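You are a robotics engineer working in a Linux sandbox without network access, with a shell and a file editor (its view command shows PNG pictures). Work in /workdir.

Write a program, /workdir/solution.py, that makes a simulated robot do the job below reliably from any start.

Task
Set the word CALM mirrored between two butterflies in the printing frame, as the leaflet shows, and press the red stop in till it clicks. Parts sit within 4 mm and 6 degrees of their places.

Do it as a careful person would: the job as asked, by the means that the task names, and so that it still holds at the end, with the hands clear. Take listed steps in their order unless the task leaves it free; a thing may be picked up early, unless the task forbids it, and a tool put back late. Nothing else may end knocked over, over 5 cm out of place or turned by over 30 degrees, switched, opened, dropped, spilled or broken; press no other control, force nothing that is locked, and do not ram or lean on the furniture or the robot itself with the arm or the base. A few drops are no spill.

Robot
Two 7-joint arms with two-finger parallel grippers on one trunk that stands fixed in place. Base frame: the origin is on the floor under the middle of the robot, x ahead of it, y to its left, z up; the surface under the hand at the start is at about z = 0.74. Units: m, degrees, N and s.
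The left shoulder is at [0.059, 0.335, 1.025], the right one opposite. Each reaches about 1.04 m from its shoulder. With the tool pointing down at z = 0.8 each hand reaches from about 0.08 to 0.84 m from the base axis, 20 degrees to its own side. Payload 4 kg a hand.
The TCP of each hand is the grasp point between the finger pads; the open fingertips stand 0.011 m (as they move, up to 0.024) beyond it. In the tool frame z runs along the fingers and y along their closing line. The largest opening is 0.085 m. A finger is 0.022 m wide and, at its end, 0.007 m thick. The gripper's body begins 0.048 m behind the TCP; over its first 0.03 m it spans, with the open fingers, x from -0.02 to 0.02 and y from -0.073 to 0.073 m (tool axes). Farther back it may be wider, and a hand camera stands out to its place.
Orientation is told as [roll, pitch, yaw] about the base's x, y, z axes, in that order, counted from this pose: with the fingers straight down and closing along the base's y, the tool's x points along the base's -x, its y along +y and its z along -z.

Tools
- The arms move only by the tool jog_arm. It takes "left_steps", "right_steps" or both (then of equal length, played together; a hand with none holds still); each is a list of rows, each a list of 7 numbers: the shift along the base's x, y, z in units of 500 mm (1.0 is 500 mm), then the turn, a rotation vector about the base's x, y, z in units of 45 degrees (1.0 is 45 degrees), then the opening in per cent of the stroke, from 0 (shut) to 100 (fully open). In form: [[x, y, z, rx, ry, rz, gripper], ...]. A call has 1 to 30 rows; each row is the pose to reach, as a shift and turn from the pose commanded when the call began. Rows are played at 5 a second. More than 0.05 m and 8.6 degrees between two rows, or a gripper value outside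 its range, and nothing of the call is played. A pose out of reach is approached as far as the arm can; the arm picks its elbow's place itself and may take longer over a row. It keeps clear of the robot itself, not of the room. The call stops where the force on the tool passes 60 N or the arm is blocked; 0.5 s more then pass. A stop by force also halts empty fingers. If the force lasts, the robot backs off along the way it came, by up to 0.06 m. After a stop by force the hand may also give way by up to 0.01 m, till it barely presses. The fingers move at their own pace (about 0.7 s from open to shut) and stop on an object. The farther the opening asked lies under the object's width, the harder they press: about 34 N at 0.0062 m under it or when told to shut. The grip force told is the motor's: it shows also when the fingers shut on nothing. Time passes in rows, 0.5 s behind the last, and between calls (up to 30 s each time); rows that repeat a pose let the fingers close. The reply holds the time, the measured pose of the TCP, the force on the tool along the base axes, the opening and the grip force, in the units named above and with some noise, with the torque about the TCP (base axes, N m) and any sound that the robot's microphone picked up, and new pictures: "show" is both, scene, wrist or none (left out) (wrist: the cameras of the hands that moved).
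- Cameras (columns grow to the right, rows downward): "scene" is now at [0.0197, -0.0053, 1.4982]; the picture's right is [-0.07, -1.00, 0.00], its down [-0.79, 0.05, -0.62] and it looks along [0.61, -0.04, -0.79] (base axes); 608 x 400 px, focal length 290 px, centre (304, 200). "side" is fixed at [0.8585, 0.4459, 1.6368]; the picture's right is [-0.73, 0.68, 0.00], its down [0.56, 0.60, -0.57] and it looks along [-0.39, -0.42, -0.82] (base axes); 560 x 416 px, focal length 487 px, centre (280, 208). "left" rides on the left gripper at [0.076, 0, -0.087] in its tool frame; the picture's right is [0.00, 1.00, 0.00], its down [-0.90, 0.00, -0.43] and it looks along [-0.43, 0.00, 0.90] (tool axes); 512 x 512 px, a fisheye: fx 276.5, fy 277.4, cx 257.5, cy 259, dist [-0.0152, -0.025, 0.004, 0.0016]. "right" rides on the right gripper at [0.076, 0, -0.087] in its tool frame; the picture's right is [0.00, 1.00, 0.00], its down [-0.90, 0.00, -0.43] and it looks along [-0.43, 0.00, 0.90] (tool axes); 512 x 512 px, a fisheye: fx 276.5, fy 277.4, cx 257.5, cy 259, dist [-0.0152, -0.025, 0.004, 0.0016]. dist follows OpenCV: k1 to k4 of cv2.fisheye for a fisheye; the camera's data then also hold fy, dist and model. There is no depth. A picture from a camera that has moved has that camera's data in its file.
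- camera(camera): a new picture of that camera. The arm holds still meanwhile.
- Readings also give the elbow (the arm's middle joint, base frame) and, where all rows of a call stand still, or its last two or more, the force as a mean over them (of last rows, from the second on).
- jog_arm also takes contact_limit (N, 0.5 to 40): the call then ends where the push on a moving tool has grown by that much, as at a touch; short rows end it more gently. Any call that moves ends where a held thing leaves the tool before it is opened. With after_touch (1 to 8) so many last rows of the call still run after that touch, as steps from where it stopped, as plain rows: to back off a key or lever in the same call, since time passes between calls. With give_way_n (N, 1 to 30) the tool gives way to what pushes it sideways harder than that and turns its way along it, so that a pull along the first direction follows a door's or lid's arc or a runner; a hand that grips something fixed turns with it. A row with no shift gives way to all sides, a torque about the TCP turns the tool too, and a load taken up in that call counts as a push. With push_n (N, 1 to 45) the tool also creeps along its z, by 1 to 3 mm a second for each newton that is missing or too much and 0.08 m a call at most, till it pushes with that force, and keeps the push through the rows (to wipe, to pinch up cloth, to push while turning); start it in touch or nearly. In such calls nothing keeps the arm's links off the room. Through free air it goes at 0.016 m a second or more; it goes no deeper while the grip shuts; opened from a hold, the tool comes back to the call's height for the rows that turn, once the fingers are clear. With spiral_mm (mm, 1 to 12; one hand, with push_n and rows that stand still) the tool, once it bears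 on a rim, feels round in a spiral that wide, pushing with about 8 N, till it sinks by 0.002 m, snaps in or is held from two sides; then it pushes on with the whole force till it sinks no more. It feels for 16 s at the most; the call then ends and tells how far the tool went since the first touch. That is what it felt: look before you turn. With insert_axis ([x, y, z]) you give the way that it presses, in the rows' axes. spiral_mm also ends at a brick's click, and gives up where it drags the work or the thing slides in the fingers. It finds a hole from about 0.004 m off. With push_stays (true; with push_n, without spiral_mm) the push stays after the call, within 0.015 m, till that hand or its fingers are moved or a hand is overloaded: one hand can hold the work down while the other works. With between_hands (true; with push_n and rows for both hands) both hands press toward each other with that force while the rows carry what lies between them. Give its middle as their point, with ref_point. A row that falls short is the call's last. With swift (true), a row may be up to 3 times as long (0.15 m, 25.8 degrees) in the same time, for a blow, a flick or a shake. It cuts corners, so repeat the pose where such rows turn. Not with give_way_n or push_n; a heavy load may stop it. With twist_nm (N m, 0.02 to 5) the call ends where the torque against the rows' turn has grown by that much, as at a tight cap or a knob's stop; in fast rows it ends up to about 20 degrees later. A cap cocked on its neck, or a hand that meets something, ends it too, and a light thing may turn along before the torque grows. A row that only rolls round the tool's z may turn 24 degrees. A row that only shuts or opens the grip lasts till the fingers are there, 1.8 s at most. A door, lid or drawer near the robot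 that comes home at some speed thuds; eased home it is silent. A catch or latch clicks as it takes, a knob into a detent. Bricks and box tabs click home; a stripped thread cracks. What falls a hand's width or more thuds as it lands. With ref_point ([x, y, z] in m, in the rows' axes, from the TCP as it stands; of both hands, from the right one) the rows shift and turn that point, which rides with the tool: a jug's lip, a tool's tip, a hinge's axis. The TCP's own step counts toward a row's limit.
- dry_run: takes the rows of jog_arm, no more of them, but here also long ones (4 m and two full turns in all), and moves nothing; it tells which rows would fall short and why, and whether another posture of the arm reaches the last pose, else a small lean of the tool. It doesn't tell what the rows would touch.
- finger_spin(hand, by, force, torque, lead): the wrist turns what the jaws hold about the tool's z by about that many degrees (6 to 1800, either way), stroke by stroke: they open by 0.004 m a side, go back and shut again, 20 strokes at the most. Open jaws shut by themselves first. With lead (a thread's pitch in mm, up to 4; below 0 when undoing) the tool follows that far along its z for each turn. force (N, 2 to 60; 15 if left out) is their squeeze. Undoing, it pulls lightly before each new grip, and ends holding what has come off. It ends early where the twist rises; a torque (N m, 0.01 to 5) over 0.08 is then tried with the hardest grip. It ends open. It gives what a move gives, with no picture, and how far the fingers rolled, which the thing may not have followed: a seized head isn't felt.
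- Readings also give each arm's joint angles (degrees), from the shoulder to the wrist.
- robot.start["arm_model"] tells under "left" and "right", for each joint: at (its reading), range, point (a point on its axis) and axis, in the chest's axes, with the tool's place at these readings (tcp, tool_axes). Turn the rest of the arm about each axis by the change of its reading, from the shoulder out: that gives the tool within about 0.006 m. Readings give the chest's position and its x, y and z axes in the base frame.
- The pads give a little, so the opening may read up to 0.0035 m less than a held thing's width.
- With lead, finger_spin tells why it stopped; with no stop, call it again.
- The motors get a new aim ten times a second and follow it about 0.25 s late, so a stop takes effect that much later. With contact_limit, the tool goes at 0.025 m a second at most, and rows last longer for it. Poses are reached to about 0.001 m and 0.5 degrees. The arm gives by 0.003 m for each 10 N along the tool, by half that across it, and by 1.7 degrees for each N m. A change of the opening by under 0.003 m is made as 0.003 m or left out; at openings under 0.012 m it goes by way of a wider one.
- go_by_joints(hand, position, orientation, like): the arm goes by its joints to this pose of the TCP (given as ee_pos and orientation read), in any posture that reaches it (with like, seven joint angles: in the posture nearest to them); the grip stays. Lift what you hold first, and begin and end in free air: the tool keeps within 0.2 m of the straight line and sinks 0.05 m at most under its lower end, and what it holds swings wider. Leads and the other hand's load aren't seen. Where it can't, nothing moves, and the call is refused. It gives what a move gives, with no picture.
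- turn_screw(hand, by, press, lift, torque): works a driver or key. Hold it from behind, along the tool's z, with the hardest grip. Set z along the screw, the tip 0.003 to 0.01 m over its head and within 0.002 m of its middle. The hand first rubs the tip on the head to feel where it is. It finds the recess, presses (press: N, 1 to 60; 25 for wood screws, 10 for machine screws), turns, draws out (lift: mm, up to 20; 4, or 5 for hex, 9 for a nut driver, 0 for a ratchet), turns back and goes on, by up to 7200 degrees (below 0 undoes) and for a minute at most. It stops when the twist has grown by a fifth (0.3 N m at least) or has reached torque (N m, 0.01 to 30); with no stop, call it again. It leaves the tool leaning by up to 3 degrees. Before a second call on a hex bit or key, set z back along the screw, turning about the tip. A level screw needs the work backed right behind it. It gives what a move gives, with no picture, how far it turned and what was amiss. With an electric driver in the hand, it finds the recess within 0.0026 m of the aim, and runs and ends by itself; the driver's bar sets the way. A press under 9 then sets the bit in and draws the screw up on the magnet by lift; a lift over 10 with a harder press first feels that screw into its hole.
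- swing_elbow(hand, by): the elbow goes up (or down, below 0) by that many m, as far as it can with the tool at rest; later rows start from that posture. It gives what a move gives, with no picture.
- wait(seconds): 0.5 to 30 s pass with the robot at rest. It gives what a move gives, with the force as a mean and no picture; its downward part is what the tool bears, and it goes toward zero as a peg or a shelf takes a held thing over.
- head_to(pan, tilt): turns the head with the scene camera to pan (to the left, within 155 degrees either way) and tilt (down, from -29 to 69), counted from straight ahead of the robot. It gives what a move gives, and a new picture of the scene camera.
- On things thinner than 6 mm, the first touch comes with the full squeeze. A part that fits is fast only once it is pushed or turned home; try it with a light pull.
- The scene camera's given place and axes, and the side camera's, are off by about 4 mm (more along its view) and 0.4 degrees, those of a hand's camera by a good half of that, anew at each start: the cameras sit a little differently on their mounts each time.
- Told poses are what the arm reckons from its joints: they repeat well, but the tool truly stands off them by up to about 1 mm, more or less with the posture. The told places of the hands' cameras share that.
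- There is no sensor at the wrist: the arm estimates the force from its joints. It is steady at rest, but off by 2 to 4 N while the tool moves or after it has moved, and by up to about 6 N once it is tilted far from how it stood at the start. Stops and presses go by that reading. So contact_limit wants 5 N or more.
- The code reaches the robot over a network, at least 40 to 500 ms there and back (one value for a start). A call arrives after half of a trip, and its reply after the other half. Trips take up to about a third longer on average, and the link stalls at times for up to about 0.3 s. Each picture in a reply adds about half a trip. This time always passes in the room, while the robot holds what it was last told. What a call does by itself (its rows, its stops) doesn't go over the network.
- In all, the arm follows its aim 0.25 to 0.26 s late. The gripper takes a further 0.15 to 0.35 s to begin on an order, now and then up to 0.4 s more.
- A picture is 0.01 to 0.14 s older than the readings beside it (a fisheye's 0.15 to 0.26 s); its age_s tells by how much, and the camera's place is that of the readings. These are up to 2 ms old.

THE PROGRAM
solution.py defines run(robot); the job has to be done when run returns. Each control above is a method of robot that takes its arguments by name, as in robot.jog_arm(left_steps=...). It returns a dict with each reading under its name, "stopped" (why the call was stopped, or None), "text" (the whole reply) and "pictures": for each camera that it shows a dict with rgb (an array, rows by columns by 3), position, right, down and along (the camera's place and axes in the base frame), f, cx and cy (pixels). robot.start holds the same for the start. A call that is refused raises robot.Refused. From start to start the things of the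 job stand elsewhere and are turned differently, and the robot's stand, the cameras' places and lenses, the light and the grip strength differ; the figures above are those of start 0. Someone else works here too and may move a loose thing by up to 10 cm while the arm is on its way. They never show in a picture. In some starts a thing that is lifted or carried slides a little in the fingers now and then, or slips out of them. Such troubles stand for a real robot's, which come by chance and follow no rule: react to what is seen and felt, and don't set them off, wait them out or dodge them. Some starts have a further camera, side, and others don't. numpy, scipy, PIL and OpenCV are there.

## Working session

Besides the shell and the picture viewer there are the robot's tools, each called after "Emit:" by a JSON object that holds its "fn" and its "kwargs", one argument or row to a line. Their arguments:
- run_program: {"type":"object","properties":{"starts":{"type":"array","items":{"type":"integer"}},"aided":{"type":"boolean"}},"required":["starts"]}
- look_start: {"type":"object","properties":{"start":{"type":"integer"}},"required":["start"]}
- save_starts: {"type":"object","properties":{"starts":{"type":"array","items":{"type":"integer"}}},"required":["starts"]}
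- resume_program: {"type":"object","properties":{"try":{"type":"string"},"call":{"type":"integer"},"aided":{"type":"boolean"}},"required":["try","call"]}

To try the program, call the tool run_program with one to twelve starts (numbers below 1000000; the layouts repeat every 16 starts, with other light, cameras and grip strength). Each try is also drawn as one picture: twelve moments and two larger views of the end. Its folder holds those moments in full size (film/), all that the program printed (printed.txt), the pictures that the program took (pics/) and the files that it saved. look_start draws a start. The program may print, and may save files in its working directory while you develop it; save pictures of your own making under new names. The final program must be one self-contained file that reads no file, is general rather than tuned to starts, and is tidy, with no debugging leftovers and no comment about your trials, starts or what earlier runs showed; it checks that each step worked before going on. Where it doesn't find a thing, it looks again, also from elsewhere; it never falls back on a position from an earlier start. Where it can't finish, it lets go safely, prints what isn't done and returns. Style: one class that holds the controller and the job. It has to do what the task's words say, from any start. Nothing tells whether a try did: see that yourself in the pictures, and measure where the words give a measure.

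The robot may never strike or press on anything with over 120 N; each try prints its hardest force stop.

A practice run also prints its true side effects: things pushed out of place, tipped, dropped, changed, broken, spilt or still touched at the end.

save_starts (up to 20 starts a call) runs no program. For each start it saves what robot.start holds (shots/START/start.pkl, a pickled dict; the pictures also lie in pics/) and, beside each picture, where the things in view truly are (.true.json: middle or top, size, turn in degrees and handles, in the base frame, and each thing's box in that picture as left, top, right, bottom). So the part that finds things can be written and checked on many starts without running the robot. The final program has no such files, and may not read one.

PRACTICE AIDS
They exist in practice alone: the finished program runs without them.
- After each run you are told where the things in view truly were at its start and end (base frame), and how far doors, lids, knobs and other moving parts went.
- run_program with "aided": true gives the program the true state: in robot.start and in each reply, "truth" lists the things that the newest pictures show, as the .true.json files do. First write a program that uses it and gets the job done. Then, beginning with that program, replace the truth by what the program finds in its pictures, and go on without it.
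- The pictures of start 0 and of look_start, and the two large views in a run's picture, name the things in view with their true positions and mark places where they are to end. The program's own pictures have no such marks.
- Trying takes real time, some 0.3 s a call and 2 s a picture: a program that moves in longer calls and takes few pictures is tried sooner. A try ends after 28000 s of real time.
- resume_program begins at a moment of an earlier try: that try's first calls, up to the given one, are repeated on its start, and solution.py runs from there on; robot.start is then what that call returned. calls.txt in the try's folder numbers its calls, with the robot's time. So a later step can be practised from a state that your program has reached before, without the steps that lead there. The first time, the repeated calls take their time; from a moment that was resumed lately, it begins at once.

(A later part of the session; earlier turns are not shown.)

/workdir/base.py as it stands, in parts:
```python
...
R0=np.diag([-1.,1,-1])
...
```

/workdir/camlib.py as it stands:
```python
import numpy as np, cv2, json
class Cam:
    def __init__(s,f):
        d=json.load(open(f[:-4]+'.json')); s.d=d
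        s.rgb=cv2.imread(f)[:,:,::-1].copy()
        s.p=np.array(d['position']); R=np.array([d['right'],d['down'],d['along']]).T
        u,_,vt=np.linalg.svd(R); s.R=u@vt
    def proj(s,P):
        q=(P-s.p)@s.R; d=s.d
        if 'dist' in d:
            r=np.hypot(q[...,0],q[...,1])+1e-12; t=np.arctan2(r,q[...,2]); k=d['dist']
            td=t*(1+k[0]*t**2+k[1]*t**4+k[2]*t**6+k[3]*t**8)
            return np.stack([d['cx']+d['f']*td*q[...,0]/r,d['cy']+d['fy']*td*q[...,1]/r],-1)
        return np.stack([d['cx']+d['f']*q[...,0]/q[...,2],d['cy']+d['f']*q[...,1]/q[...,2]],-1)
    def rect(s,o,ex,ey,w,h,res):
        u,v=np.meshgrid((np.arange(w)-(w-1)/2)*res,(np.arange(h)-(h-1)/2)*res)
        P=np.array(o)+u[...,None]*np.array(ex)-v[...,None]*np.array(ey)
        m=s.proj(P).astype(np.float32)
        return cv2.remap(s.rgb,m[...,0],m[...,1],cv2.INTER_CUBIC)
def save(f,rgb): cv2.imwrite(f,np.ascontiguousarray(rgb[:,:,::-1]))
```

View /workdir/v/a.png

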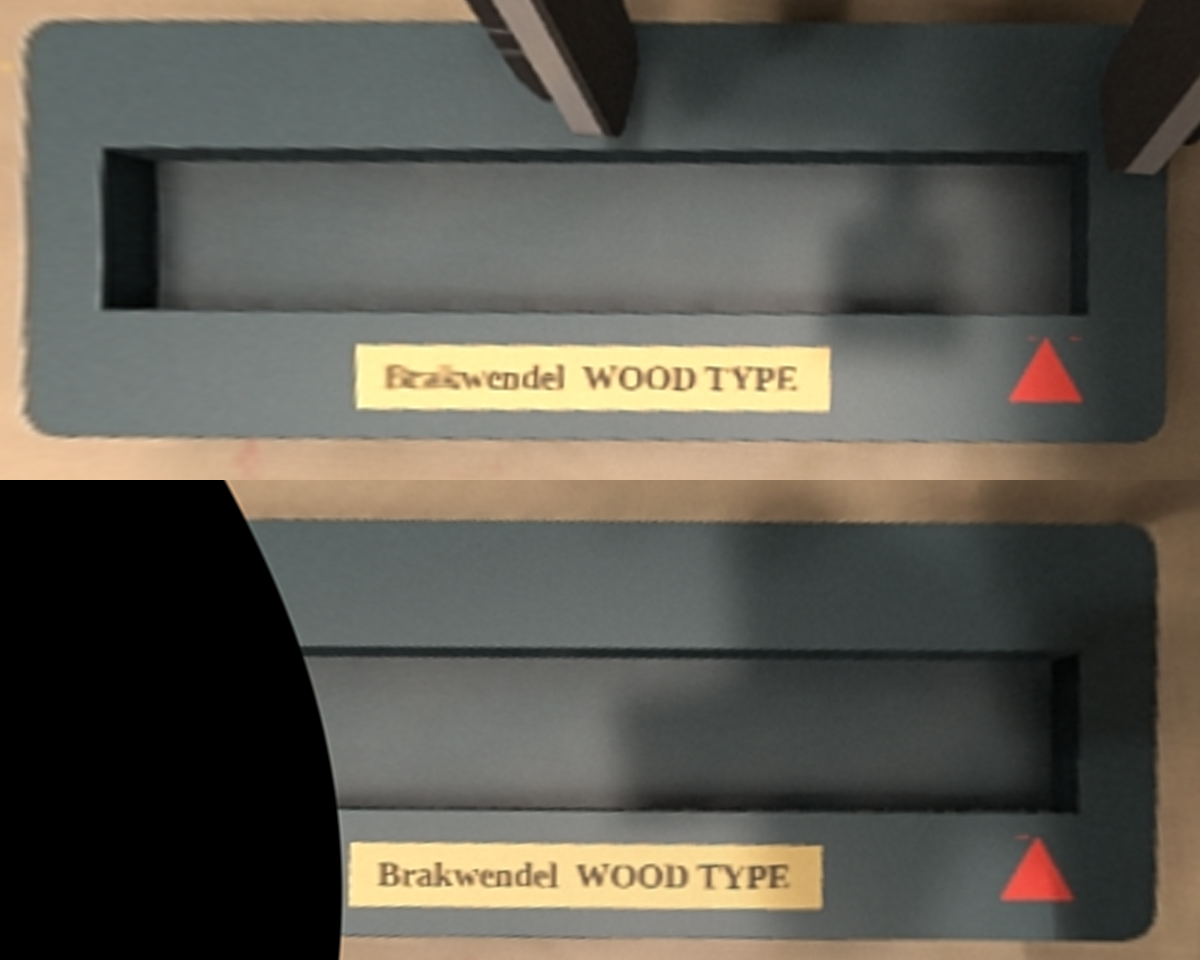

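View /workdir/v/b.png

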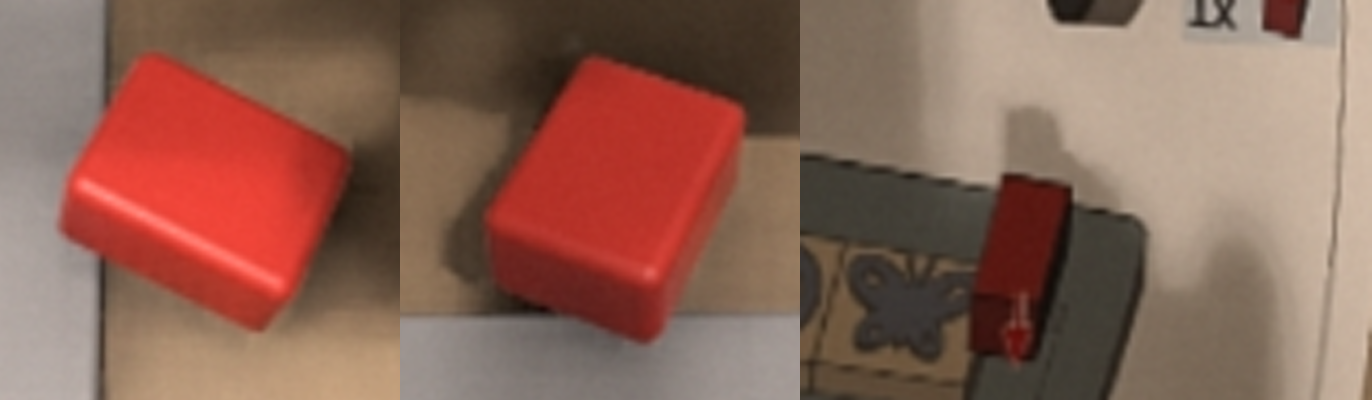

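```bash
cd /workdir; cat > fitframe.py <<'E'
from camlib import *
from scipy.spatial.transform import Rotation as Rot
from scipy.optimize import least_squares
from scipy.ndimage import map_coordinates, gaussian_filter
import sys
cams=[Cam(f'runs/003_start14/pics/{n:03d}_right.png') for n in (20,22,24,27,29,32,37,39,16)]
for c in cams: c.p0=c.p.copy(); c.R0=c.R.copy(); c.f=gaussian_filter(c.rgb.astype(float),(0.5,0.5,0)); c.f0=(c.d['f'],c.d['fy'])
names='x y z yaw mx my mz rx ry rz L W sl0 sl1 sw0 sw1 dep lx0 lx1 ly0 ly1 tx ty0 ty1 tw fs'.split()
x0=np.array([630,-70,760,-86,0,0,-3,0,0,0,109,40,-94.2,94.2,-15.5,15.5,10,-45,45,-32.5,-20.3,85.5,-31,-18.5,7,0.])
def model(x):
    d=dict(zip(names,x)); g=lambda k:d[k]
    segs=[]
    def rect(x0,x1,y0,y1,z,tag,m=2):
        segs.extend([((x0+m,y0,z),(x1-m,y0,z),tag),((x1,y0+m,z),(x1,y1-m,z),tag),((x1-m,y1,z),(x0+m,y1,z),tag),((x0,y1-m,z),(x0,y0+m,z),tag)])
    rect(-g('L'),g('L'),-g('W'),g('W'),0,'out',8)
    rect(g('sl0'),g('sl1'),g('sw0'),g('sw1'),0,'slot')
    rect(g('sl0'),g('sl1'),g('sw0'),g('sw1'),-g('dep'),'floor')
    rect(g('lx0'),g('lx1'),g('ly0'),g('ly1'),0,'lab',1)
    a,b,c=(g('tx')-g('tw'),g('ty0'),0),(g('tx')+g('tw'),g('ty0'),0),(g('tx'),g('ty1'),0)
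    segs+=[(a,b,'tri'),(b,c,'tri'),(c,a,'tri')]
    P=[];T=[];tag=[]
    for i,(a,b,t) in enumerate(segs):
        a=np.array(a);b=np.array(b);n=40 if i%2==0 and t!='tri' else 10
        s=(np.arange(n)+1)/(n+1)
        P.append(a+s[:,None]*(b-a));T.append(np.tile((b-a)/np.linalg.norm(b-a),(n,1)));tag+=[t]*n
    R=Rot.from_euler('z',g('yaw'),degrees=True).as_matrix()
    return (np.vstack(P)@R.T+x[:3])/1000,np.vstack(T)@R.T,np.array(tag)
def setc(x):
    for c in cams:
        c.p=c.p0+c.R0@x[4:7]/1000; c.R=c.R0@Rot.from_rotvec(x[7:10],degrees=True).as_matrix()
        c.d['f']=c.f0[0]*(1+x[-1]/100);c.d['fy']=c.f0[1]*(1+x[-1]/100)
x=x0.copy()
for it,rad in enumerate([10,8,6,4,3,2,2,2]):
    setc(x);P,T,tag=model(x);obs=[]
    for c in cams:
        u=c.proj(P);t=c.proj(P+T*1e-4)-u;t/=np.linalg.norm(t,axis=1)[:,None];n=np.c_[-t[:,1],t[:,0]]
        out=np.cross(T,[0,0,1]); face=((c.p-P)*out).sum(1)/np.linalg.norm(c.p-P,axis=1)
        ok=np.ones(len(P),bool)
        ok[(tag=='floor')&((face>-0.3)|(it<3))]=False
        ok[(tag=='slot')&((face>-0.2)|(it<3))]=False
        ok[(tag=='out')&(face>-0.05)]=False
        ok&=(np.linalg.norm(u-256,axis=1)<250)&(u[:,1]<305)
        s=np.arange(-rad-1,rad+1.01,0.25)
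        q=u[:,None]+n[:,None]*s[None,:,None]
        prof=np.stack([map_coordinates(c.f[...,k],[q[...,1],q[...,0]],order=3) for k in range(3)],-1)
        gr=np.linalg.norm(prof[:,4:]-prof[:,:-4],axis=2); ss=s[2:-2]
        k=gr.argmax(1); ok&=(k>0)&(k<len(ss)-1)&(gr.max(1)>8); k=np.clip(k,1,len(ss)-2); i=np.arange(len(k))
        a,b,cc=gr[i,k-1],gr[i,k],gr[i,k+1]
        off=ss[k]+0.25*0.5*(a-cc)/(a-2*b+cc-1e-9)
        obs.append((ok,n,u+n*off[:,None]))
    pri=np.array([10,10,10,5,3,3,5,.3,.3,.3]+[0.05 if it<3 else 5]*15+[0.001 if len(sys.argv)<2 else 1])
    def res(x):
        setc(x);P,_,_=model(x)
        return np.concatenate([(((c.proj(P)-m)*n).sum(1))[ok]/0.3 for c,(ok,n,m) in zip(cams,obs)]+[(x-x0)/pri])
    r=least_squares(res,x,loss='soft_l1' if it<4 else 'cauchy');x=r.x
    print(it,len(r.fun),np.median(abs(r.fun))*0.3)
print({k:round(float(v),2) for k,v in zip(names,x)})
setc(x);P,_,_=model(x)
for c,(ok,n,m) in zip(cams,obs):
    e=((c.proj(P)-m)*n).sum(1); print(ok.sum(),np.median(abs(e[ok])).round(2),end='; ')
pickle=__import__('pickle');pickle.dump(x,open('x14.pkl','wb'))
E
python3 fitframe.py; python3 fitframe.py f
```

```text
0 912 0.7679143992176878
1 861 0.4828859452008974
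2 896 0.3857760377204577
3 1133 0.42870803121372214
4 1100 0.2113903514177937
5 1099 0.2109783078412704
6 1098 0.21868171963259458
7 1062 0.216174041865745
{'x': 630.71, 'y': -73.58, 'z': 760.96, 'yaw': -87.37, 'mx': -2.3, 'my': -0.77, 'mz': 6.35, 'rx': -1.05, 'ry': 0.12, 'rz': 1.13, 'L': 108.4, 'W': 36.63, 'sl0': -93.63, 'sl1': 93.43, 'sw0': -14.56, 'sw1': 18.51, 'dep': 8.85, 'lx0': -44.57, 'lx1': 44.84, 'ly0': -30.86, 'ly1': -18.74, 'tx': 85.47, 'ty0': -28.88, 'ty1': -16.48, 'tw': 7.19, 'fs': 0.0}
211 0.17; 195 0.35; 229 0.23; 230 0.18; 132 0.36; 39 1.07; 0 nan; 0 nan; 0 nan; 0 912 0.7756925805941401
1 862 0.48410095343219006
2 887 0.4140262278638221
3 1169 0.5198323050053983
4 1149 0.2463340387960889
5 1161 0.21390704345393033
6 1262 0.21133436629425698
7 1198 0.19082966326492687
{'x': 630.95, 'y': -69.85, 'z': 760.76, 'yaw': -87.5, 'mx': 1.43, 'my': -3.29, 'mz': 4.97, 'rx': -0.94, 'ry': 0.1, 'rz': 1.18, 'L': 108.35, 'W': 39.58, 'sl0': -93.64, 'sl1': 93.65, 'sw0': -16.62, 'sw1': 15.36, 'dep': 9.16, 'lx0': -44.68, 'lx1': 44.74, 'ly0': -33.83, 'ly1': -21.82, 'tx': 85.5, 'ty0': -31.82, 'ty1': -19.46, 'tw': 7.17, 'fs': 0.62}
217 0.16; 194 0.29; 239 0.22; 246 0.13; 216 0.22; 58 0.77; 0 nan; 0 nan; 2 2.87; 
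numpy/_core/fromnumeric.py:3860: RuntimeWarning: Mean of empty slice.
  return _methods._mean(a, axis=axis, dtype=dtype,
numpy/_core/_methods.py:144: RuntimeWarning: invalid value encountered in scalar divide
  ret = ret.dtype.type(ret / rcount)
numpy/_core/fromnumeric.py:3860: RuntimeWarning: Mean of empty slice.
  return _methods._mean(a, axis=axis, dtype=dtype,
numpy/_core/_methods.py:144: RuntimeWarning: invalid value encountered in scalar divide
  ret = ret.dtype.type(ret / rcount)
```

```bash
cd /workdir; cat > base.py <<'E'
import numpy as np, cv2, json, pickle
from scipy.spatial.transform import Rotation as Rot
R0=np.diag([-1.,1,-1])
def rpy(r,p,y): return Rot.from_euler('xyz',[r,p,y],degrees=True).as_matrix()@R0
SH={'left':np.array([0.06,0.33]),'right':np.array([0.06,-0.33])}
SG={'left':1,'right':-1}
class B:
    def __init__(s,robot):
        s.r=robot; s.last=robot.start; s.grip={'left':100,'right':100}; s.yaw={'left':0.,'right':0.}; s.log=[]
        s.tilt={'left':np.zeros(2),'right':np.zeros(2)}
    def pose(s,h):
        return np.array(s.last[h+'_ee_pos']), rpy(*s.last[h+'_orientation'])
    def move(s,h,p,yaw=None,tilt=None,g=None,step=0.045,astep=8,hold=0,**kw):
        p0,Rc=s.pose(h)
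        o=s.last[h+'_orientation']; y0=s.yaw[h]+(o[2]-s.yaw[h]+180)%360-180
        a0=np.array([o[0],o[1],y0]); a1=np.array([*(s.tilt[h] if tilt is None else tilt),s.yaw[h] if yaw is None else yaw])
        if g is not None: s.grip[h]=g
        d=np.array(p)-p0
        n=max(1,int(np.ceil(max(np.linalg.norm(d)/step,np.linalg.norm(a1-a0)/astep))))
        if n+hold>30 or np.linalg.norm(a1-a0)>170:
            m=(a0+a1)/2
            s.move(h,p0+d/2,m[2],m[:2],step=step,astep=astep)
            return s.move(h,p,a1[2],a1[:2],step=step,astep=astep,hold=hold,**kw)
        rows=[[*(d*k/n/0.5),*(Rot.from_matrix(rpy(*(a0+(a1-a0)*k/n))@Rc.T).as_rotvec(degrees=True)/45),s.grip[h]] for k in list(range(1,n+1))+[n]*hold]
        rows=[[float(x) for x in r] for r in rows]
        s.last=s.r.jog_arm(**{h+'_steps':rows},**kw)
        s.yaw[h]=a1[2]; s.tilt[h]=a1[:2]
        L=s.last
        print(h,np.round(p,3),a1.round(0),'err',np.round((np.array(L[h+'_ee_pos'])-p)*1000,1),np.round((np.array(L[h+'_orientation'])-a1+180)%360-180,1),L[h+'_joint angles'],L[h+'_elbow'],L[h+'_ft_force'],L['stopped'] or '')
        return s.last
    def shot(s,c,tag=''):
        r=s.r.camera(camera=c)
        d=dict(r['pictures'][c]); d.update(tag=tag,hand=c,last={k:v for k,v in s.last.items() if k not in('pictures','arm_model')})
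        s.log.append(d)
        return r
    def dump(s): pickle.dump(s.log,open('views.pkl','wb'))
E
cat base.py > solution.py; cat >> solution.py <<'E'
def run(robot):
    b=B(robot)
    T=robot.start['truth']
    fr=[t for t in T if t['name']=='printing frame'][0]; c=np.array(fr['centre'])
    for h in SG: b.move(h,[0.38,SG[h]*0.36,1.0],0)
    for h in SG:
        def az(p): return np.degrees(np.arctan2(p[1]-SH[h][1],p[0]-SH[h][0]))
        def clamp(p,r=0.69):
            d=np.array(p[:2])-SH[h]; n=np.linalg.norm(d); return np.r_[SH[h]+d*min(1,r/n),p[2]]
        p=clamp([c[0]-0.02,c[1],0.86],0.67)
        for tw,pit in ((0,0),(0,20),(70,0),(140,0),(70,-20)):
            b.move(h,p,az(p)+SG[h]*tw,(0,pit),hold=2,show='none'); b.shot(h,'frame')
        bd=[t for t in T if t['name']==('type board' if h=='left' else 'sorts board')][0]['centre']
        b.move(h,p+[-0.03,0,0.06],0,(0,0))
        for dy in (-0.06,0.06):
            p=clamp([bd[0]+0.04,bd[1]+SG[h]*dy,0.93],0.67)
            b.move(h,p,az(p),(0,0),hold=2); b.shot(h,'survey')
        for t in T:
            if t['size'][0]<0.05 and (t['centre'][1]>c[1])==(h=='left'):
                q=np.array(t['centre'])
                for tw,off in ((0,0.02),(80,0.0)):
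                    y=az(q)+SG[h]*tw
                    p=clamp(np.r_[q[:2]-off*np.array([np.cos(np.radians(y)),np.sin(np.radians(y))]),0.83])
                    b.move(h,p,y,(0,0),hold=2); b.shot(h,t['name'])
        b.move(h,[p[0]-0.03,p[1],0.92],0)
        b.move(h,[0.38,SG[h]*0.36,1.0],0)
    b.dump()
E
sed -i "s/,show='none'//" solution.py
```

```text
(no output)
```

Emit:
{"fn": "run_program", "kwargs": {
  "starts": [0,14,2,11],
  "aided": true
}}

```text
start 0: the program ran to its end; ended at 129 s after 72 calls; force stops 0; side effects: none; picture: runs/004_start0/film.png
truly, at the start (base frame, m): printing frame middle [0.607, -0.094, 0.75], turned 155.0 degrees; butterfly ornament middle [0.694, 0.245, 0.757], turned -172.0 degrees; letter m block middle [0.507, 0.182, 0.758], turned 4.0 degrees; letter l block middle [0.556, -0.239, 0.758], turned -32.0 degrees; letter a block middle [0.551, 0.386, 0.757], turned 3.0 degrees; letter c block middle [0.485, -0.283, 0.758], turned -1.0 degrees; butterfly ornament middle [0.602, -0.432, 0.758], turned -114.0 degrees; end stop middle [0.531, -0.431, 0.754], turned 57.0 degrees; sorts board middle [0.589, -0.339, 0.743], turned -93.0 degrees; type board middle [0.581, 0.267, 0.743], turned -96.0 degrees; letter e block middle [0.633, 0.281, 0.758], turned -101.0 degrees; letter p block middle [0.642, -0.368, 0.758], turned -89.0 degrees; wood type leaflet middle [0.876, -0.065, 0.873], turned -87.0 degrees
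truly, at the end (base frame, m): printing frame middle [0.607, -0.094, 0.75], turned 155.0 degrees; butterfly ornament middle [0.694, 0.245, 0.757], turned -172.0 degrees; letter m block middle [0.507, 0.182, 0.758], turned 4.0 degrees; letter l block middle [0.556, -0.239, 0.758], turned -32.0 degrees; letter a block middle [0.551, 0.386, 0.757], turned 3.0 degrees; letter c block middle [0.485, -0.283, 0.758], turned -1.0 degrees; butterfly ornament middle [0.602, -0.432, 0.758], turned -114.0 degrees; end stop middle [0.531, -0.431, 0.754], turned 57.0 degrees; sorts board middle [0.589, -0.339, 0.743], turned -93.0 degrees; type board middle [0.581, 0.267, 0.743], turned -96.0 degrees; letter p block middle [0.642, -0.368, 0.758], turned -89.0 degrees; letter e block middle [0.633, 0.281, 0.758], turned -101.0 degrees
 err [ 0.6 -0.4  0.3] [ 0.4  0.  -0.1] [2.0, 46.6, -46.4, 73.8, 33.0, 72.9, 131.4] [0.362, -0.327, 1.3169] [-0.5, 0.2, -1.9] 
right [ 0.629 -0.279  0.93 ] [0. 0. 5.] err [-0.3 -0.3  0.1] [-0.5  0.  -0.3] [-16.3, 48.9, -47.3, 67.4, 35.0, 77.5, 156.9] [0.3591, -0.425, 1.305] [-0.9, 0.9, -1.0] 
right [ 0.629 -0.399  0.93 ] [ 0.  0. -7.] err [-0.2  0.2 -0.4] [ 0.2 -0.1  0.2] [-28.3, 48.9, -46.6, 67.1, 33.9, 77.1, 158.3] [0.333, -0.4853, 1.3049] [-0.1, -0.4, -0.9] 
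right [ 0.536 -0.243  0.83 ] [ 0.  0. 10.] err [0.1 0.3 0.1] [-0.2  0.2 -0.2] [-17.2, 47.7, -46.8, 94.7, 40.6, 56.3, 146.1] [0.3521, -0.428, 1.3119] [0.5, -0.5, -0.7] 
right [ 0.556 -0.239  0.83 ] [  0.   0. -70.] err [-0.2  0.1  0.4] [0.3 0.  0.2] [-6.0, 42.9, -26.8, 91.4, 23.2, 50.9, 81.3] [0.3421, -0.366, 1.3349] [-0.3, 0.7, -1.5] 
right [ 0.465 -0.285  0.83 ] [0. 0. 6.] err [ 0.4 -0.4 -0.1] [ 0.  -0.3  0.1] [-25.8, 40.5, -47.9, 110.4, 40.8, 47.5, 142.0] [0.2989, -0.454, 1.348] [0.5, 0.9, -0.8] 
right [ 0.485 -0.283  0.83 ] [  0.   0. -74.] err [0.1 0.3 0. ] [-0.1  0.  -0. ] [-12.0, 35.7, -26.6, 106.7, 22.5, 43.0, 79.2] [0.297, -0.386, 1.368] [-1.0, 0.2, 0.0] 
right [ 0.582 -0.428  0.83 ] [  0.   0. -11.] err [-0.3 -0.4 -0.4] [ 0.   0.4 -0. ] [-34.0, 50.9, -42.9, 84.2, 37.4, 60.2, 151.9] [0.324, -0.5171, 1.2938] [-0.7, 1.3, 0.5] 
right [ 0.602 -0.432  0.83 ] [  0.   0. -91.] err [-0.   0.6  0.8] [-0.2 -0.2  0.1] [-23.2, 47.4, -22.9, 80.1, 20.3, 56.7, 85.1] [0.3412, -0.4558, 1.312] [-0.8, 0.4, -0.4] 
right [ 0.511 -0.427  0.83 ] [  0.   0. -12.] err [ 0.1 -0.4 -0.5] [0.1 0.1 0. ] [-39.5, 44.3, -43.8, 99.5, 37.6, 52.1, 147.4] [0.2801, -0.5201, 1.3289] [-0.6, 0.8, -1.1] 
right [ 0.531 -0.431  0.83 ] [  0.   0. -92.] err [-0.2  0.   0.2] [ 0.   0.  -0.2] [-26.7, 40.0, -22.8, 96.0, 19.7, 48.0, 83.1] [0.297, -0.456, 1.349] [-0.6, -1.4, -0.4] 
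right [ 0.622 -0.367  0.83 ] [ 0.  0. -4.] err [-0.  -0.4 -0.6] [ 0.2 -0.4  0.1] [-25.8, 54.1, -43.7, 77.5, 38.7, 63.2, 153.4] [0.3608, -0.484, 1.2751] [-0.5, 0.1, -0.1] 
right [ 0.642 -0.368  0.83 ] [  0.   0. -84.] err [0.2 0.7 0.4] [-0.1  0.3  0. ] [-16.2, 51.4, -24.7, 72.0, 21.5, 61.2, 85.6] [0.3729, -0.427, 1.2891] [0.2, -0.1, 0.0] 
right [ 0.612 -0.368  0.92 ] [0. 0. 0.] err [-0.3 -0.1  0. ] [-0.2 -0.2 -0.2] [-27.1, 47.0, -46.9, 73.4, 34.2, 73.4, 159.9] [0.328, -0.475, 1.3149] [0.0, 0.7, -0.5] 
right [ 0.38 -0.36  1.  ] [0. 0. 0.] err [-0.4 -0.1  0.2] [ 0.1 -0.1  0.1] [-61.8, 13.7, -66.8, 108.9, 13.7, 66.1, 170.1] [0.0959, -0.4172, 1.4351] [-0.5, 0.0, -0.8]

start 14: the program ran to its end; ended at 119 s after 72 calls; force stops 0; side effects: none; picture: runs/004_start14/film.png
truly, at the start (base frame, m): printing frame middle [0.63, -0.07, 0.75], turned -86.0 degrees; butterfly ornament middle [0.609, 0.137, 0.758], turned -160.0 degrees; letter m block middle [0.52, 0.14, 0.758], turned 81.0 degrees; letter l block middle [0.634, -0.338, 0.758], turned 17.0 degrees; letter a block middle [0.59, 0.312, 0.758], turned -49.0 degrees; letter c block middle [0.579, -0.228, 0.752], turned 82.0 degrees; butterfly ornament middle [0.524, -0.358, 0.758], turned 36.0 degrees; end stop middle [0.57, -0.486, 0.751], turned -89.0 degrees; sorts board middle [0.575, -0.362, 0.743], turned -89.0 degrees; letter p block middle [0.63, -0.387, 0.758], turned -85.0 degrees; wood type leaflet middle [0.842, -0.126, 0.873], turned -89.0 degrees; type board middle [0.582, 0.236, 0.743], turned -97.0 degrees; letter e block middle [0.634, 0.249, 0.758], turned -102.0 degrees
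truly, at the end (base frame, m): printing frame middle [0.63, -0.07, 0.75], turned -86.0 degrees; butterfly ornament middle [0.609, 0.137, 0.758], turned -160.0 degrees; letter m block middle [0.52, 0.14, 0.758], turned 81.0 degrees; letter l block middle [0.634, -0.338, 0.758], turned 17.0 degrees; letter a block middle [0.59, 0.312, 0.758], turned -49.0 degrees; letter c block middle [0.579, -0.228, 0.752], turned 82.0 degrees; butterfly ornament middle [0.524, -0.358, 0.758], turned 36.0 degrees; end stop middle [0.57, -0.486, 0.751], turned -89.0 degrees; sorts board middle [0.575, -0.362, 0.743], turned -89.0 degrees; type board middle [0.582, 0.236, 0.743], turned -97.0 degrees; letter p block middle [0.63, -0.387, 0.758], turned -85.0 degrees; letter e block middle [0.634, 0.249, 0.758], turned -102.0 degrees
.07  0.92] [0 0 0] err [-0.  -0.3 -0.3] [ 0.4 -0.2 -0.4] [8.6, 47.9, -38.2, 66.5, 28.3, 74.1, 135.0] [0.367, -0.2901, 1.3101] [-0.2, 2.5, -2.5] 
right [ 0.615 -0.302  0.93 ] [0. 0. 3.] err [-0.3  0.2  0.3] [-0.2  0.   0.2] [-17.2, 44.9, -40.7, 71.5, 28.8, 73.7, 160.2] [0.339, -0.4239, 1.326] [2.8, 0.9, -0.6] 
right [ 0.615 -0.422  0.93 ] [ 0.  0. -9.] err [ 0.6 -0.1 -0.2] [0.1 0.4 0.2] [-28.0, 45.4, -38.0, 69.2, 27.0, 74.4, 162.0] [0.3188, -0.4752, 1.3231] [3.2, 1.9, 0.1] 
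right [ 0.614 -0.338  0.83 ] [ 0.  0. -1.] err [-0.1  0.2 -0.1] [-0.3 -0.4 -0.4] [-20.0, 50.7, -36.5, 80.0, 32.7, 59.5, 155.9] [0.361, -0.4469, 1.294] [1.3, 1.4, -3.0] 
right [ 0.634 -0.338  0.83 ] [  0.   0. -81.] err [-0.2  0.   0.9] [0.2 0.  0.1] [-10.1, 48.8, -17.5, 75.1, 15.4, 58.2, 89.5] [0.3689, -0.391, 1.304] [0.5, 1.7, 0.1] 
right [ 0.559 -0.232  0.83 ] [ 0.  0. 11.] err [ 0.1 -0.2 -0.7] [0.1 0.1 0.2] [-12.5, 47.8, -40.8, 89.6, 35.4, 56.2, 152.0] [0.36, -0.4039, 1.3111] [1.2, 0.9, -0.8] 
right [ 0.579 -0.228  0.83 ] [  0.   0. -69.] err [-0.4 -0.4  0.1] [-0.2  0.3 -0.1] [-1.2, 44.6, -20.8, 85.5, 17.8, 53.4, 86.2] [0.3531, -0.342, 1.3259] [1.4, 1.5, -0.6] 
right [ 0.504 -0.357  0.83 ] [ 0.  0. -3.] err [ 0.3  0.5 -0.1] [ 0.3 -0.4 -0. ] [-29.5, 40.8, -39.7, 103.5, 34.0, 47.8, 149.6] [0.2929, -0.4701, 1.3461] [0.2, 2.4, -1.0] 
right [ 0.524 -0.358  0.83 ] [  0.   0. -83.] err [ 0.2  0.2 -0.5] [-0.4  0.  -0.1] [-15.6, 37.9, -18.6, 99.2, 15.9, 45.9, 85.9] [0.306, -0.405, 1.3579] [0.8, 2.5, -0.7] 
right [ 0.551 -0.48   0.83 ] [  0.   0. -17.] err [-0.3 -0.4  0.9] [0.  0.3 0.3] [-37.7, 46.5, -35.6, 88.5, 30.8, 55.4, 156.0] [0.2948, -0.52, 1.3171] [0.6, 2.5, -1.4] 
right [ 0.57  -0.486  0.83 ] [  0.   0. -97.] err [-0.4 -0.1  0. ] [0. 0. 0.] [-25.9, 44.0, -15.1, 84.9, 13.2, 52.8, 89.9] [0.32, -0.4619, 1.3279] [1.9, 1.4, -0.2] 
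right [ 0.61  -0.385  0.83 ] [ 0.  0. -6.] err [ 0.8  0.1 -0.2] [ 0.1 -0.1 -0.2] [-25.6, 51.2, -37.7, 79.6, 33.2, 60.3, 155.9] [0.351, -0.4771, 1.291] [2.2, 1.4, 0.9] 
right [ 0.63  -0.387  0.83 ] [  0.   0. -86.] err [-0.   0.2  0. ] [-0.1  0.1  0.3] [-15.4, 49.0, -18.4, 75.0, 16.1, 58.6, 89.1] [0.363, -0.4201, 1.302] [-0.2, 0.5, -2.4] 
right [ 0.6   -0.387  0.92 ] [0. 0. 0.] err [-0.4  0.2  0.1] [ 0.3 -0.3 -0.2] [-27.7, 43.8, -41.0, 76.1, 28.6, 70.1, 165.1] [0.3119, -0.4702, 1.3312] [0.8, 2.0, -2.3] 
right [ 0.38 -0.36  1.  ] [0. 0. 0.] err [-0.5  0.3 -0.9] [ 0.  -0.1 -0.3] [-52.9, 10.0, -54.1, 109.2, 9.0, 65.0, 175.1] [0.0949, -0.389, 1.4401] [0.8, 1.8, -1.3]

start 2: the program ran to its end; ended at 120 s after 72 calls; force stops 0; side effects: none; picture: runs/004_start2/film.png
truly, at the start (base frame, m): printing frame middle [0.602, -0.124, 0.75], turned -10.0 degrees; butterfly ornament middle [0.602, 0.159, 0.758], turned -146.0 degrees; letter m block middle [0.635, 0.253, 0.758], turned -118.0 degrees; letter l block middle [0.478, -0.446, 0.758], turned 100.0 degrees; letter a block middle [0.495, 0.138, 0.758], turned -99.0 degrees; letter c block middle [0.501, -0.329, 0.758], turned 46.0 degrees; butterfly ornament middle [0.712, -0.365, 0.752], turned 87.0 degrees; end stop middle [0.548, -0.489, 0.754], turned -69.0 degrees; letter e block middle [0.628, 0.199, 0.758], turned -121.0 degrees; type board middle [0.574, 0.203, 0.743], turned -116.0 degrees; sorts board middle [0.569, -0.428, 0.743], turned -94.0 degrees; letter p block middle [0.622, -0.457, 0.758], turned -90.0 degrees
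truly, at the end (base frame, m): printing frame middle [0.602, -0.124, 0.75], turned -10.0 degrees; butterfly ornament middle [0.602, 0.159, 0.758], turned -146.0 degrees; letter m block middle [0.635, 0.253, 0.758], turned -118.0 degrees; letter l block middle [0.478, -0.446, 0.758], turned 100.0 degrees; letter a block middle [0.495, 0.138, 0.758], turned -99.0 degrees; letter c block middle [0.501, -0.329, 0.758], turned 46.0 degrees; butterfly ornament middle [0.712, -0.365, 0.752], turned 87.0 degrees; end stop middle [0.548, -0.489, 0.754], turned -69.0 degrees; sorts board middle [0.569, -0.428, 0.743], turned -94.0 degrees; letter p block middle [0.622, -0.457, 0.758], turned -90.0 degrees; type board middle [0.574, 0.203, 0.743], turned -116.0 degrees; letter e block middle [0.628, 0.199, 0.758], turned -121.0 degrees
[-7.3, 51.2, -62.4, 77.3, 44.7, 77.7, 125.4] [0.381, -0.3799, 1.2929] [-1.7, 1.5, -2.6] 
right [ 0.609 -0.368  0.93 ] [ 0.  0. -4.] err [ 0.3  0.  -0.2] [-0.1  0.1 -0.2] [-32.4, 53.0, -63.8, 72.3, 46.5, 81.4, 148.3] [0.3361, -0.516, 1.283] [-1.8, 0.1, -0.4] 
right [ 0.609 -0.488  0.93 ] [  0.   0. -16.] err [ 0.   0.1 -0.2] [-0.2  0.   0.1] [-41.9, 54.5, -62.1, 67.2, 46.6, 83.0, 150.7] [0.3059, -0.5631, 1.274] [-0.3, -0.8, -0.4] 
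right [ 0.459 -0.441  0.83 ] [  0.   0. -16.] err [-0.2  0.9  0.6] [ 0.1 -0.1  0. ] [-54.0, 48.5, -62.1, 109.0, 52.2, 56.7, 131.9] [0.236, -0.5869, 1.3079] [0.2, -0.8, -1.1] 
right [ 0.478 -0.446  0.83 ] [  0.   0. -96.] err [ 0.2 -0.7 -0.8] [ 0.  -0.3 -0.1] [-43.0, 40.8, -42.0, 105.3, 36.3, 48.2, 67.0] [0.2539, -0.5198, 1.346] [-0.3, -1.1, 0.0] 
right [ 0.481 -0.329  0.83 ] [0. 0. 0.] err [-0.  -0.1  0.6] [ 0.1  0.4 -0. ] [-38.5, 50.6, -63.9, 106.9, 53.3, 59.5, 131.7] [0.3058, -0.5371, 1.2961] [-0.3, -0.4, -1.5] 
right [ 0.501 -0.329  0.83 ] [  0.   0. -80.] err [ 0.2 -0.4 -0.4] [-0.2 -0.3 -0.1] [-28.3, 42.5, -44.4, 103.6, 38.2, 50.3, 65.7] [0.304, -0.4691, 1.3381] [-2.9, -0.3, -1.7] 
right [ 0.692 -0.364  0.83 ] [ 0.  0. -3.] err [-0.   1.2  0.2] [-0.1  0.3  0.2] [-22.9, 66.7, -57.4, 56.7, 52.0, 79.1, 154.2] [0.4111, -0.4868, 1.1959] [-1.0, 0.2, -1.5] 
right [ 0.712 -0.365  0.83 ] [  0.   0. -83.] err [-0.3 -0.9 -0.5] [ 0.4 -0.1 -0.1] [-18.5, 64.7, -45.2, 51.6, 41.4, 76.1, 80.4] [0.4169, -0.4571, 1.2089] [-0.4, 0.7, -1.7] 
right [ 0.529 -0.483  0.83 ] [  0.   0. -18.] err [-0.3  0.4  0.5] [-0.3 -0.1  0. ] [-50.9, 55.1, -60.9, 93.0, 52.9, 64.8, 137.8] [0.269, -0.6012, 1.2701] [-0.6, -1.2, 2.1] 
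right [ 0.548 -0.489  0.83 ] [  0.   0. -98.] err [ 0.7 -0.3  0. ] [ 0.1  0.  -0.1] [-42.5, 48.9, -42.9, 88.7, 37.5, 57.5, 70.5] [0.2869, -0.5469, 1.3049] [-1.8, 1.3, -1.8] 
right [ 0.602 -0.453  0.83 ] [  0.   0. -13.] err [-0.2  0.2  0. ] [0.1 0.  0.1] [-41.0, 60.7, -60.7, 78.5, 53.4, 71.3, 144.0] [0.329, -0.575, 1.235] [-0.9, 0.0, -0.9] 
right [ 0.622 -0.457  0.83 ] [  0.   0. -93.] err [-0.2 -0.5  0.2] [-0.1  0.  -0.2] [-33.8, 55.7, -43.8, 73.6, 38.8, 65.7, 74.1] [0.343, -0.5281, 1.2661] [-0.9, -0.4, 0.2] 
right [ 0.592 -0.457  0.92 ] [0. 0. 0.] err [ 0.3  0.9 -0.5] [-0.1  0.   0.3] [-43.3, 55.3, -67.9, 74.2, 50.3, 81.8, 159.3] [0.3031, -0.5719, 1.269] [-0.6, -0.6, -0.8] 
right [ 0.38 -0.36  1.  ] [0. 0. 0.] err [ 0.3 -0.6  0.9] [ 0.  -0.1 -0.3] [-68.2, 30.9, -91.5, 108.6, 32.2, 74.9, 146.9] [0.1271, -0.5299, 1.389] [-0.3, -1.4, 0.2]

start 11: the program ran to its end; ended at 120 s after 72 calls; force stops 0; side effects: none; picture: runs/004_start11/film.png
truly, at the start (base frame, m): printing frame middle [0.604, 0.007, 0.75], turned 68.0 degrees; butterfly ornament middle [0.63, 0.266, 0.758], turned -88.0 degrees; letter m block middle [0.699, 0.191, 0.756], turned -25.0 degrees; letter l block middle [0.669, -0.407, 0.756], turned -141.0 degrees; letter a block middle [0.496, 0.23, 0.758], turned -159.0 degrees; letter c block middle [0.559, -0.368, 0.758], turned 7.0 degrees; butterfly ornament middle [0.587, -0.265, 0.758], turned -47.0 degrees; end stop middle [0.512, -0.406, 0.754], turned -136.0 degrees; type board middle [0.573, 0.285, 0.743], turned -86.0 degrees; letter e block middle [0.621, 0.308, 0.758], turned -91.0 degrees; sorts board middle [0.561, -0.36, 0.743], turned -119.0 degrees; letter p block middle [0.597, -0.408, 0.758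], turned -115.0 degrees
truly, at the end (base frame, m): printing frame middle [0.604, 0.007, 0.75], turned 68.0 degrees; butterfly ornament middle [0.63, 0.266, 0.758], turned -88.0 degrees; letter m block middle [0.699, 0.191, 0.756], turned -25.0 degrees; letter l block middle [0.7, -0.452, 0.752], turned -145.0 degrees; letter a block middle [0.496, 0.23, 0.758], turned -159.0 degrees; letter c block middle [0.559, -0.368, 0.758], turned 7.0 degrees; butterfly ornament middle [0.587, -0.265, 0.758], turned -47.0 degrees; end stop middle [0.512, -0.406, 0.754], turned -137.0 degrees; sorts board middle [0.561, -0.36, 0.743], turned -119.0 degrees; type board middle [0.573, 0.285, 0.743], turned -86.0 degrees; letter p block middle [0.597, -0.408, 0.758], turned -115.0 degrees; letter e block middle [0.621, 0.308, 0.758], turned -91.0 degrees
 [-0.6 -0.6 -0.5] [0.1 0.3 0.2] [10.4, 59.0, -64.3, 60.7, 50.4, 85.9, 117.8] [0.4131, -0.274, 1.2471] [-2.1, -0.1, -0.4] 
right [ 0.601 -0.3    0.93 ] [0. 0. 3.] err [ 0.9 -0.2 -0.2] [ 0.  -0.1 -0.5] [-27.9, 55.9, -71.7, 74.4, 52.2, 84.2, 143.8] [0.3601, -0.5001, 1.2661] [-1.3, 0.3, 1.2] 
right [ 0.601 -0.42   0.93 ] [ 0.  0. -9.] err [-0.   0.3  0. ] [-0.2 -0.2  0.2] [-39.6, 55.9, -70.7, 73.1, 52.0, 84.3, 145.2] [0.3201, -0.557, 1.266] [-1.3, 0.3, 0.3] 
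right [ 0.649 -0.404  0.83 ] [ 0.  0. -7.] err [ 0.3 -0.4  0.2] [-0.1  0.4  0.1] [-32.7, 65.8, -64.2, 68.1, 57.2, 77.9, 146.8] [0.3761, -0.5441, 1.2021] [-1.7, -0.6, -0.1] 
right [ 0.669 -0.407  0.83 ] [  0.   0. -87.] err [-0.5  0.3  0.3] [ 0.1 -0.1  0. ] [-27.5, 61.9, -50.5, 63.5, 45.5, 73.0, 74.1] [0.3841, -0.5069, 1.227] [-1.6, 0.1, -0.2] 
right [ 0.539 -0.366  0.83 ] [ 0.  0. -4.] err [ 0.5 -0.  -0.2] [ 0.3  0.1 -0. ] [-40.8, 59.0, -68.7, 95.2, 58.4, 69.0, 133.1] [0.325, -0.571, 1.246] [-0.2, 0.0, -0.6] 
right [ 0.559 -0.368  0.83 ] [  0.   0. -84.] err [0.2 0.4 0.5] [-0.1 -0.4  0.2] [-33.3, 51.5, -52.3, 91.3, 45.7, 60.7, 63.6] [0.328, -0.5161, 1.2911] [-1.1, -0.1, 0.8] 
right [ 0.567 -0.267  0.83 ] [0. 0. 7.] err [-0.1  0.1 -0.4] [-0.3  0.3 -0.2] [-26.7, 61.6, -68.9, 88.6, 59.6, 72.6, 135.2] [0.3839, -0.5041, 1.2301] [-1.5, -0.6, 0.1] 
right [ 0.587 -0.265  0.83 ] [  0.   0. -73.] err [ 0.4 -0.5  0.2] [ 0.2 -0.2  0.1] [-21.0, 55.0, -53.9, 84.8, 47.4, 64.5, 65.0] [0.3761, -0.46, 1.2699] [-1.5, -0.1, 1.2] 
right [ 0.492 -0.403  0.83 ] [  0.   0. -10.] err [-0.6  0.1  0.1] [ 0.1 -0.1 -0.1] [-49.3, 56.0, -69.8, 104.2, 58.8, 65.3, 128.7] [0.2778, -0.5979, 1.2649] [0.2, -0.3, -0.2] 
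right [ 0.512 -0.406  0.83 ] [  0.   0. -90.] err [0.3 0.2 0. ] [-0.3  0.3 -0.1] [-41.6, 48.1, -53.0, 99.8, 45.1, 56.5, 61.2] [0.2859, -0.5409, 1.3101] [-2.6, 0.2, 0.3] 
right [ 0.577 -0.405  0.83 ] [ 0.  0. -8.] err [-0.8 -0.1 -0.6] [0.2 0.1 0.1] [-41.4, 62.0, -68.0, 86.3, 58.8, 72.5, 137.4] [0.3311, -0.5809, 1.228] [-1.7, -0.9, -1.0] 
right [ 0.597 -0.408  0.83 ] [  0.   0. -88.] err [0.8 0.1 0.1] [-0.2 -0.2 -0. ] [-34.6, 55.8, -52.5, 81.3, 46.2, 65.9, 66.8] [0.34, -0.5332, 1.2651] [-1.0, 0.1, 1.3] 
right [ 0.567 -0.408  0.92 ] [0. 0. 0.] err [-0.8 -0.6  0.2] [ 0.4 -0.2  0.3] [-44.1, 56.0, -75.8, 82.5, 54.0, 82.3, 148.7] [0.3008, -0.5779, 1.2649] [-1.4, -1.3, 0.6] 
right [ 0.38 -0.36  1.  ] [0. 0. 0.] err [-0.1  0.6 -0.1] [-0.4 -0.2 -0.3] [-66.2, 37.7, -97.7, 108.9, 38.5, 79.9, 138.2] [0.15, -0.5658, 1.361] [-0.5, 0.2, 0.9]
```

```bash
ls /workdir/runs/*
```

```text
/workdir/runs/002_start14:
pics

/workdir/runs/003_start14:
calls.txt
film
film.png
pics
printed.txt
solution.py

/workdir/runs/004_start0:
calls.txt
film
film.png
pics
printed.txt
solution.py
views.pkl

/workdir/runs/004_start11:
calls.txt
film
film.png
pics
printed.txt
solution.py
views.pkl

/workdir/runs/004_start14:
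calls.txt
film
film.png
pics
printed.txt
solution.py
views.pkl

/workdir/runs/004_start2:
calls.txt
film
film.png
pics
printed.txt
solution.py
views.pkl
```

```bash
cd /workdir; python3 - <<'E'
import pickle,cv2,numpy as np
rows=[]
for s,idx in ((0,(0,5,7)),(2,(2,20,27)),(11,(3,21,23))):
    V=pickle.load(open(f'runs/004_start{s}/views.pkl','rb'))
    if s==0: print([(i,v['hand'][0],v['tag']) for i,v in enumerate(V)])
    print({v['hand']:(v['f'],v['fy'],v['cx'],v['cy'],v['dist']) for v in V})
    rows.append(np.hstack([V[i]['rgb'][:,:,::-1] for i in idx]))
cv2.imwrite('v/a.png',np.vstack(rows))
E
```

```text
[(0, 'l', 'frame'), (1, 'l', 'frame'), (2, 'l', 'frame'), (3, 'l', 'frame'), (4, 'l', 'frame'), (5, 'l', 'survey'), (6, 'l', 'survey'), (7, 'l', 'butterfly ornament'), (8, 'l', 'butterfly ornament'), (9, 'l', 'letter m block'), (10, 'l', 'letter m block'), (11, 'l', 'letter a block'), (12, 'l', 'letter a block'), (13, 'l', 'letter e block'), (14, 'l', 'letter e block'), (15, 'r', 'frame'), (16, 'r', 'frame'), (17, 'r', 'frame'), (18, 'r', 'frame'), (19, 'r', 'frame'), (20, 'r', 'survey'), (21, 'r', 'survey'), (22, 'r', 'letter l block'), (23, 'r', 'letter l block'), (24, 'r', 'letter c block'), (25, 'r', 'letter c block'), (26, 'r', 'butterfly ornament'), (27, 'r', 'butterfly ornament'), (28, 'r', 'end stop'), (29, 'r', 'end stop'), (30, 'r', 'letter p block'), (31, 'r', 'letter p block')]
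{'left': (276.5, 277.4, 257.5, 259.0, array([-0.0152, -0.025 ,  0.004 ,  0.0016])), 'right': (276.5, 277.4, 257.5, 259.0, array([-0.0152, -0.025 ,  0.004 ,  0.0016]))}
{'left': (276.5, 277.4, 257.5, 259.0, array([-0.0152, -0.025 ,  0.004 ,  0.0016])), 'right': (276.5, 277.4, 257.5, 259.0, array([-0.0152, -0.025 ,  0.004 ,  0.0016]))}
{'left': (276.5, 277.4, 257.5, 259.0, array([-0.0152, -0.025 ,  0.004 ,  0.0016])), 'right': (276.5, 277.4, 257.5, 259.0, array([-0.0152, -0.025 ,  0.004 ,  0.0016]))}
```

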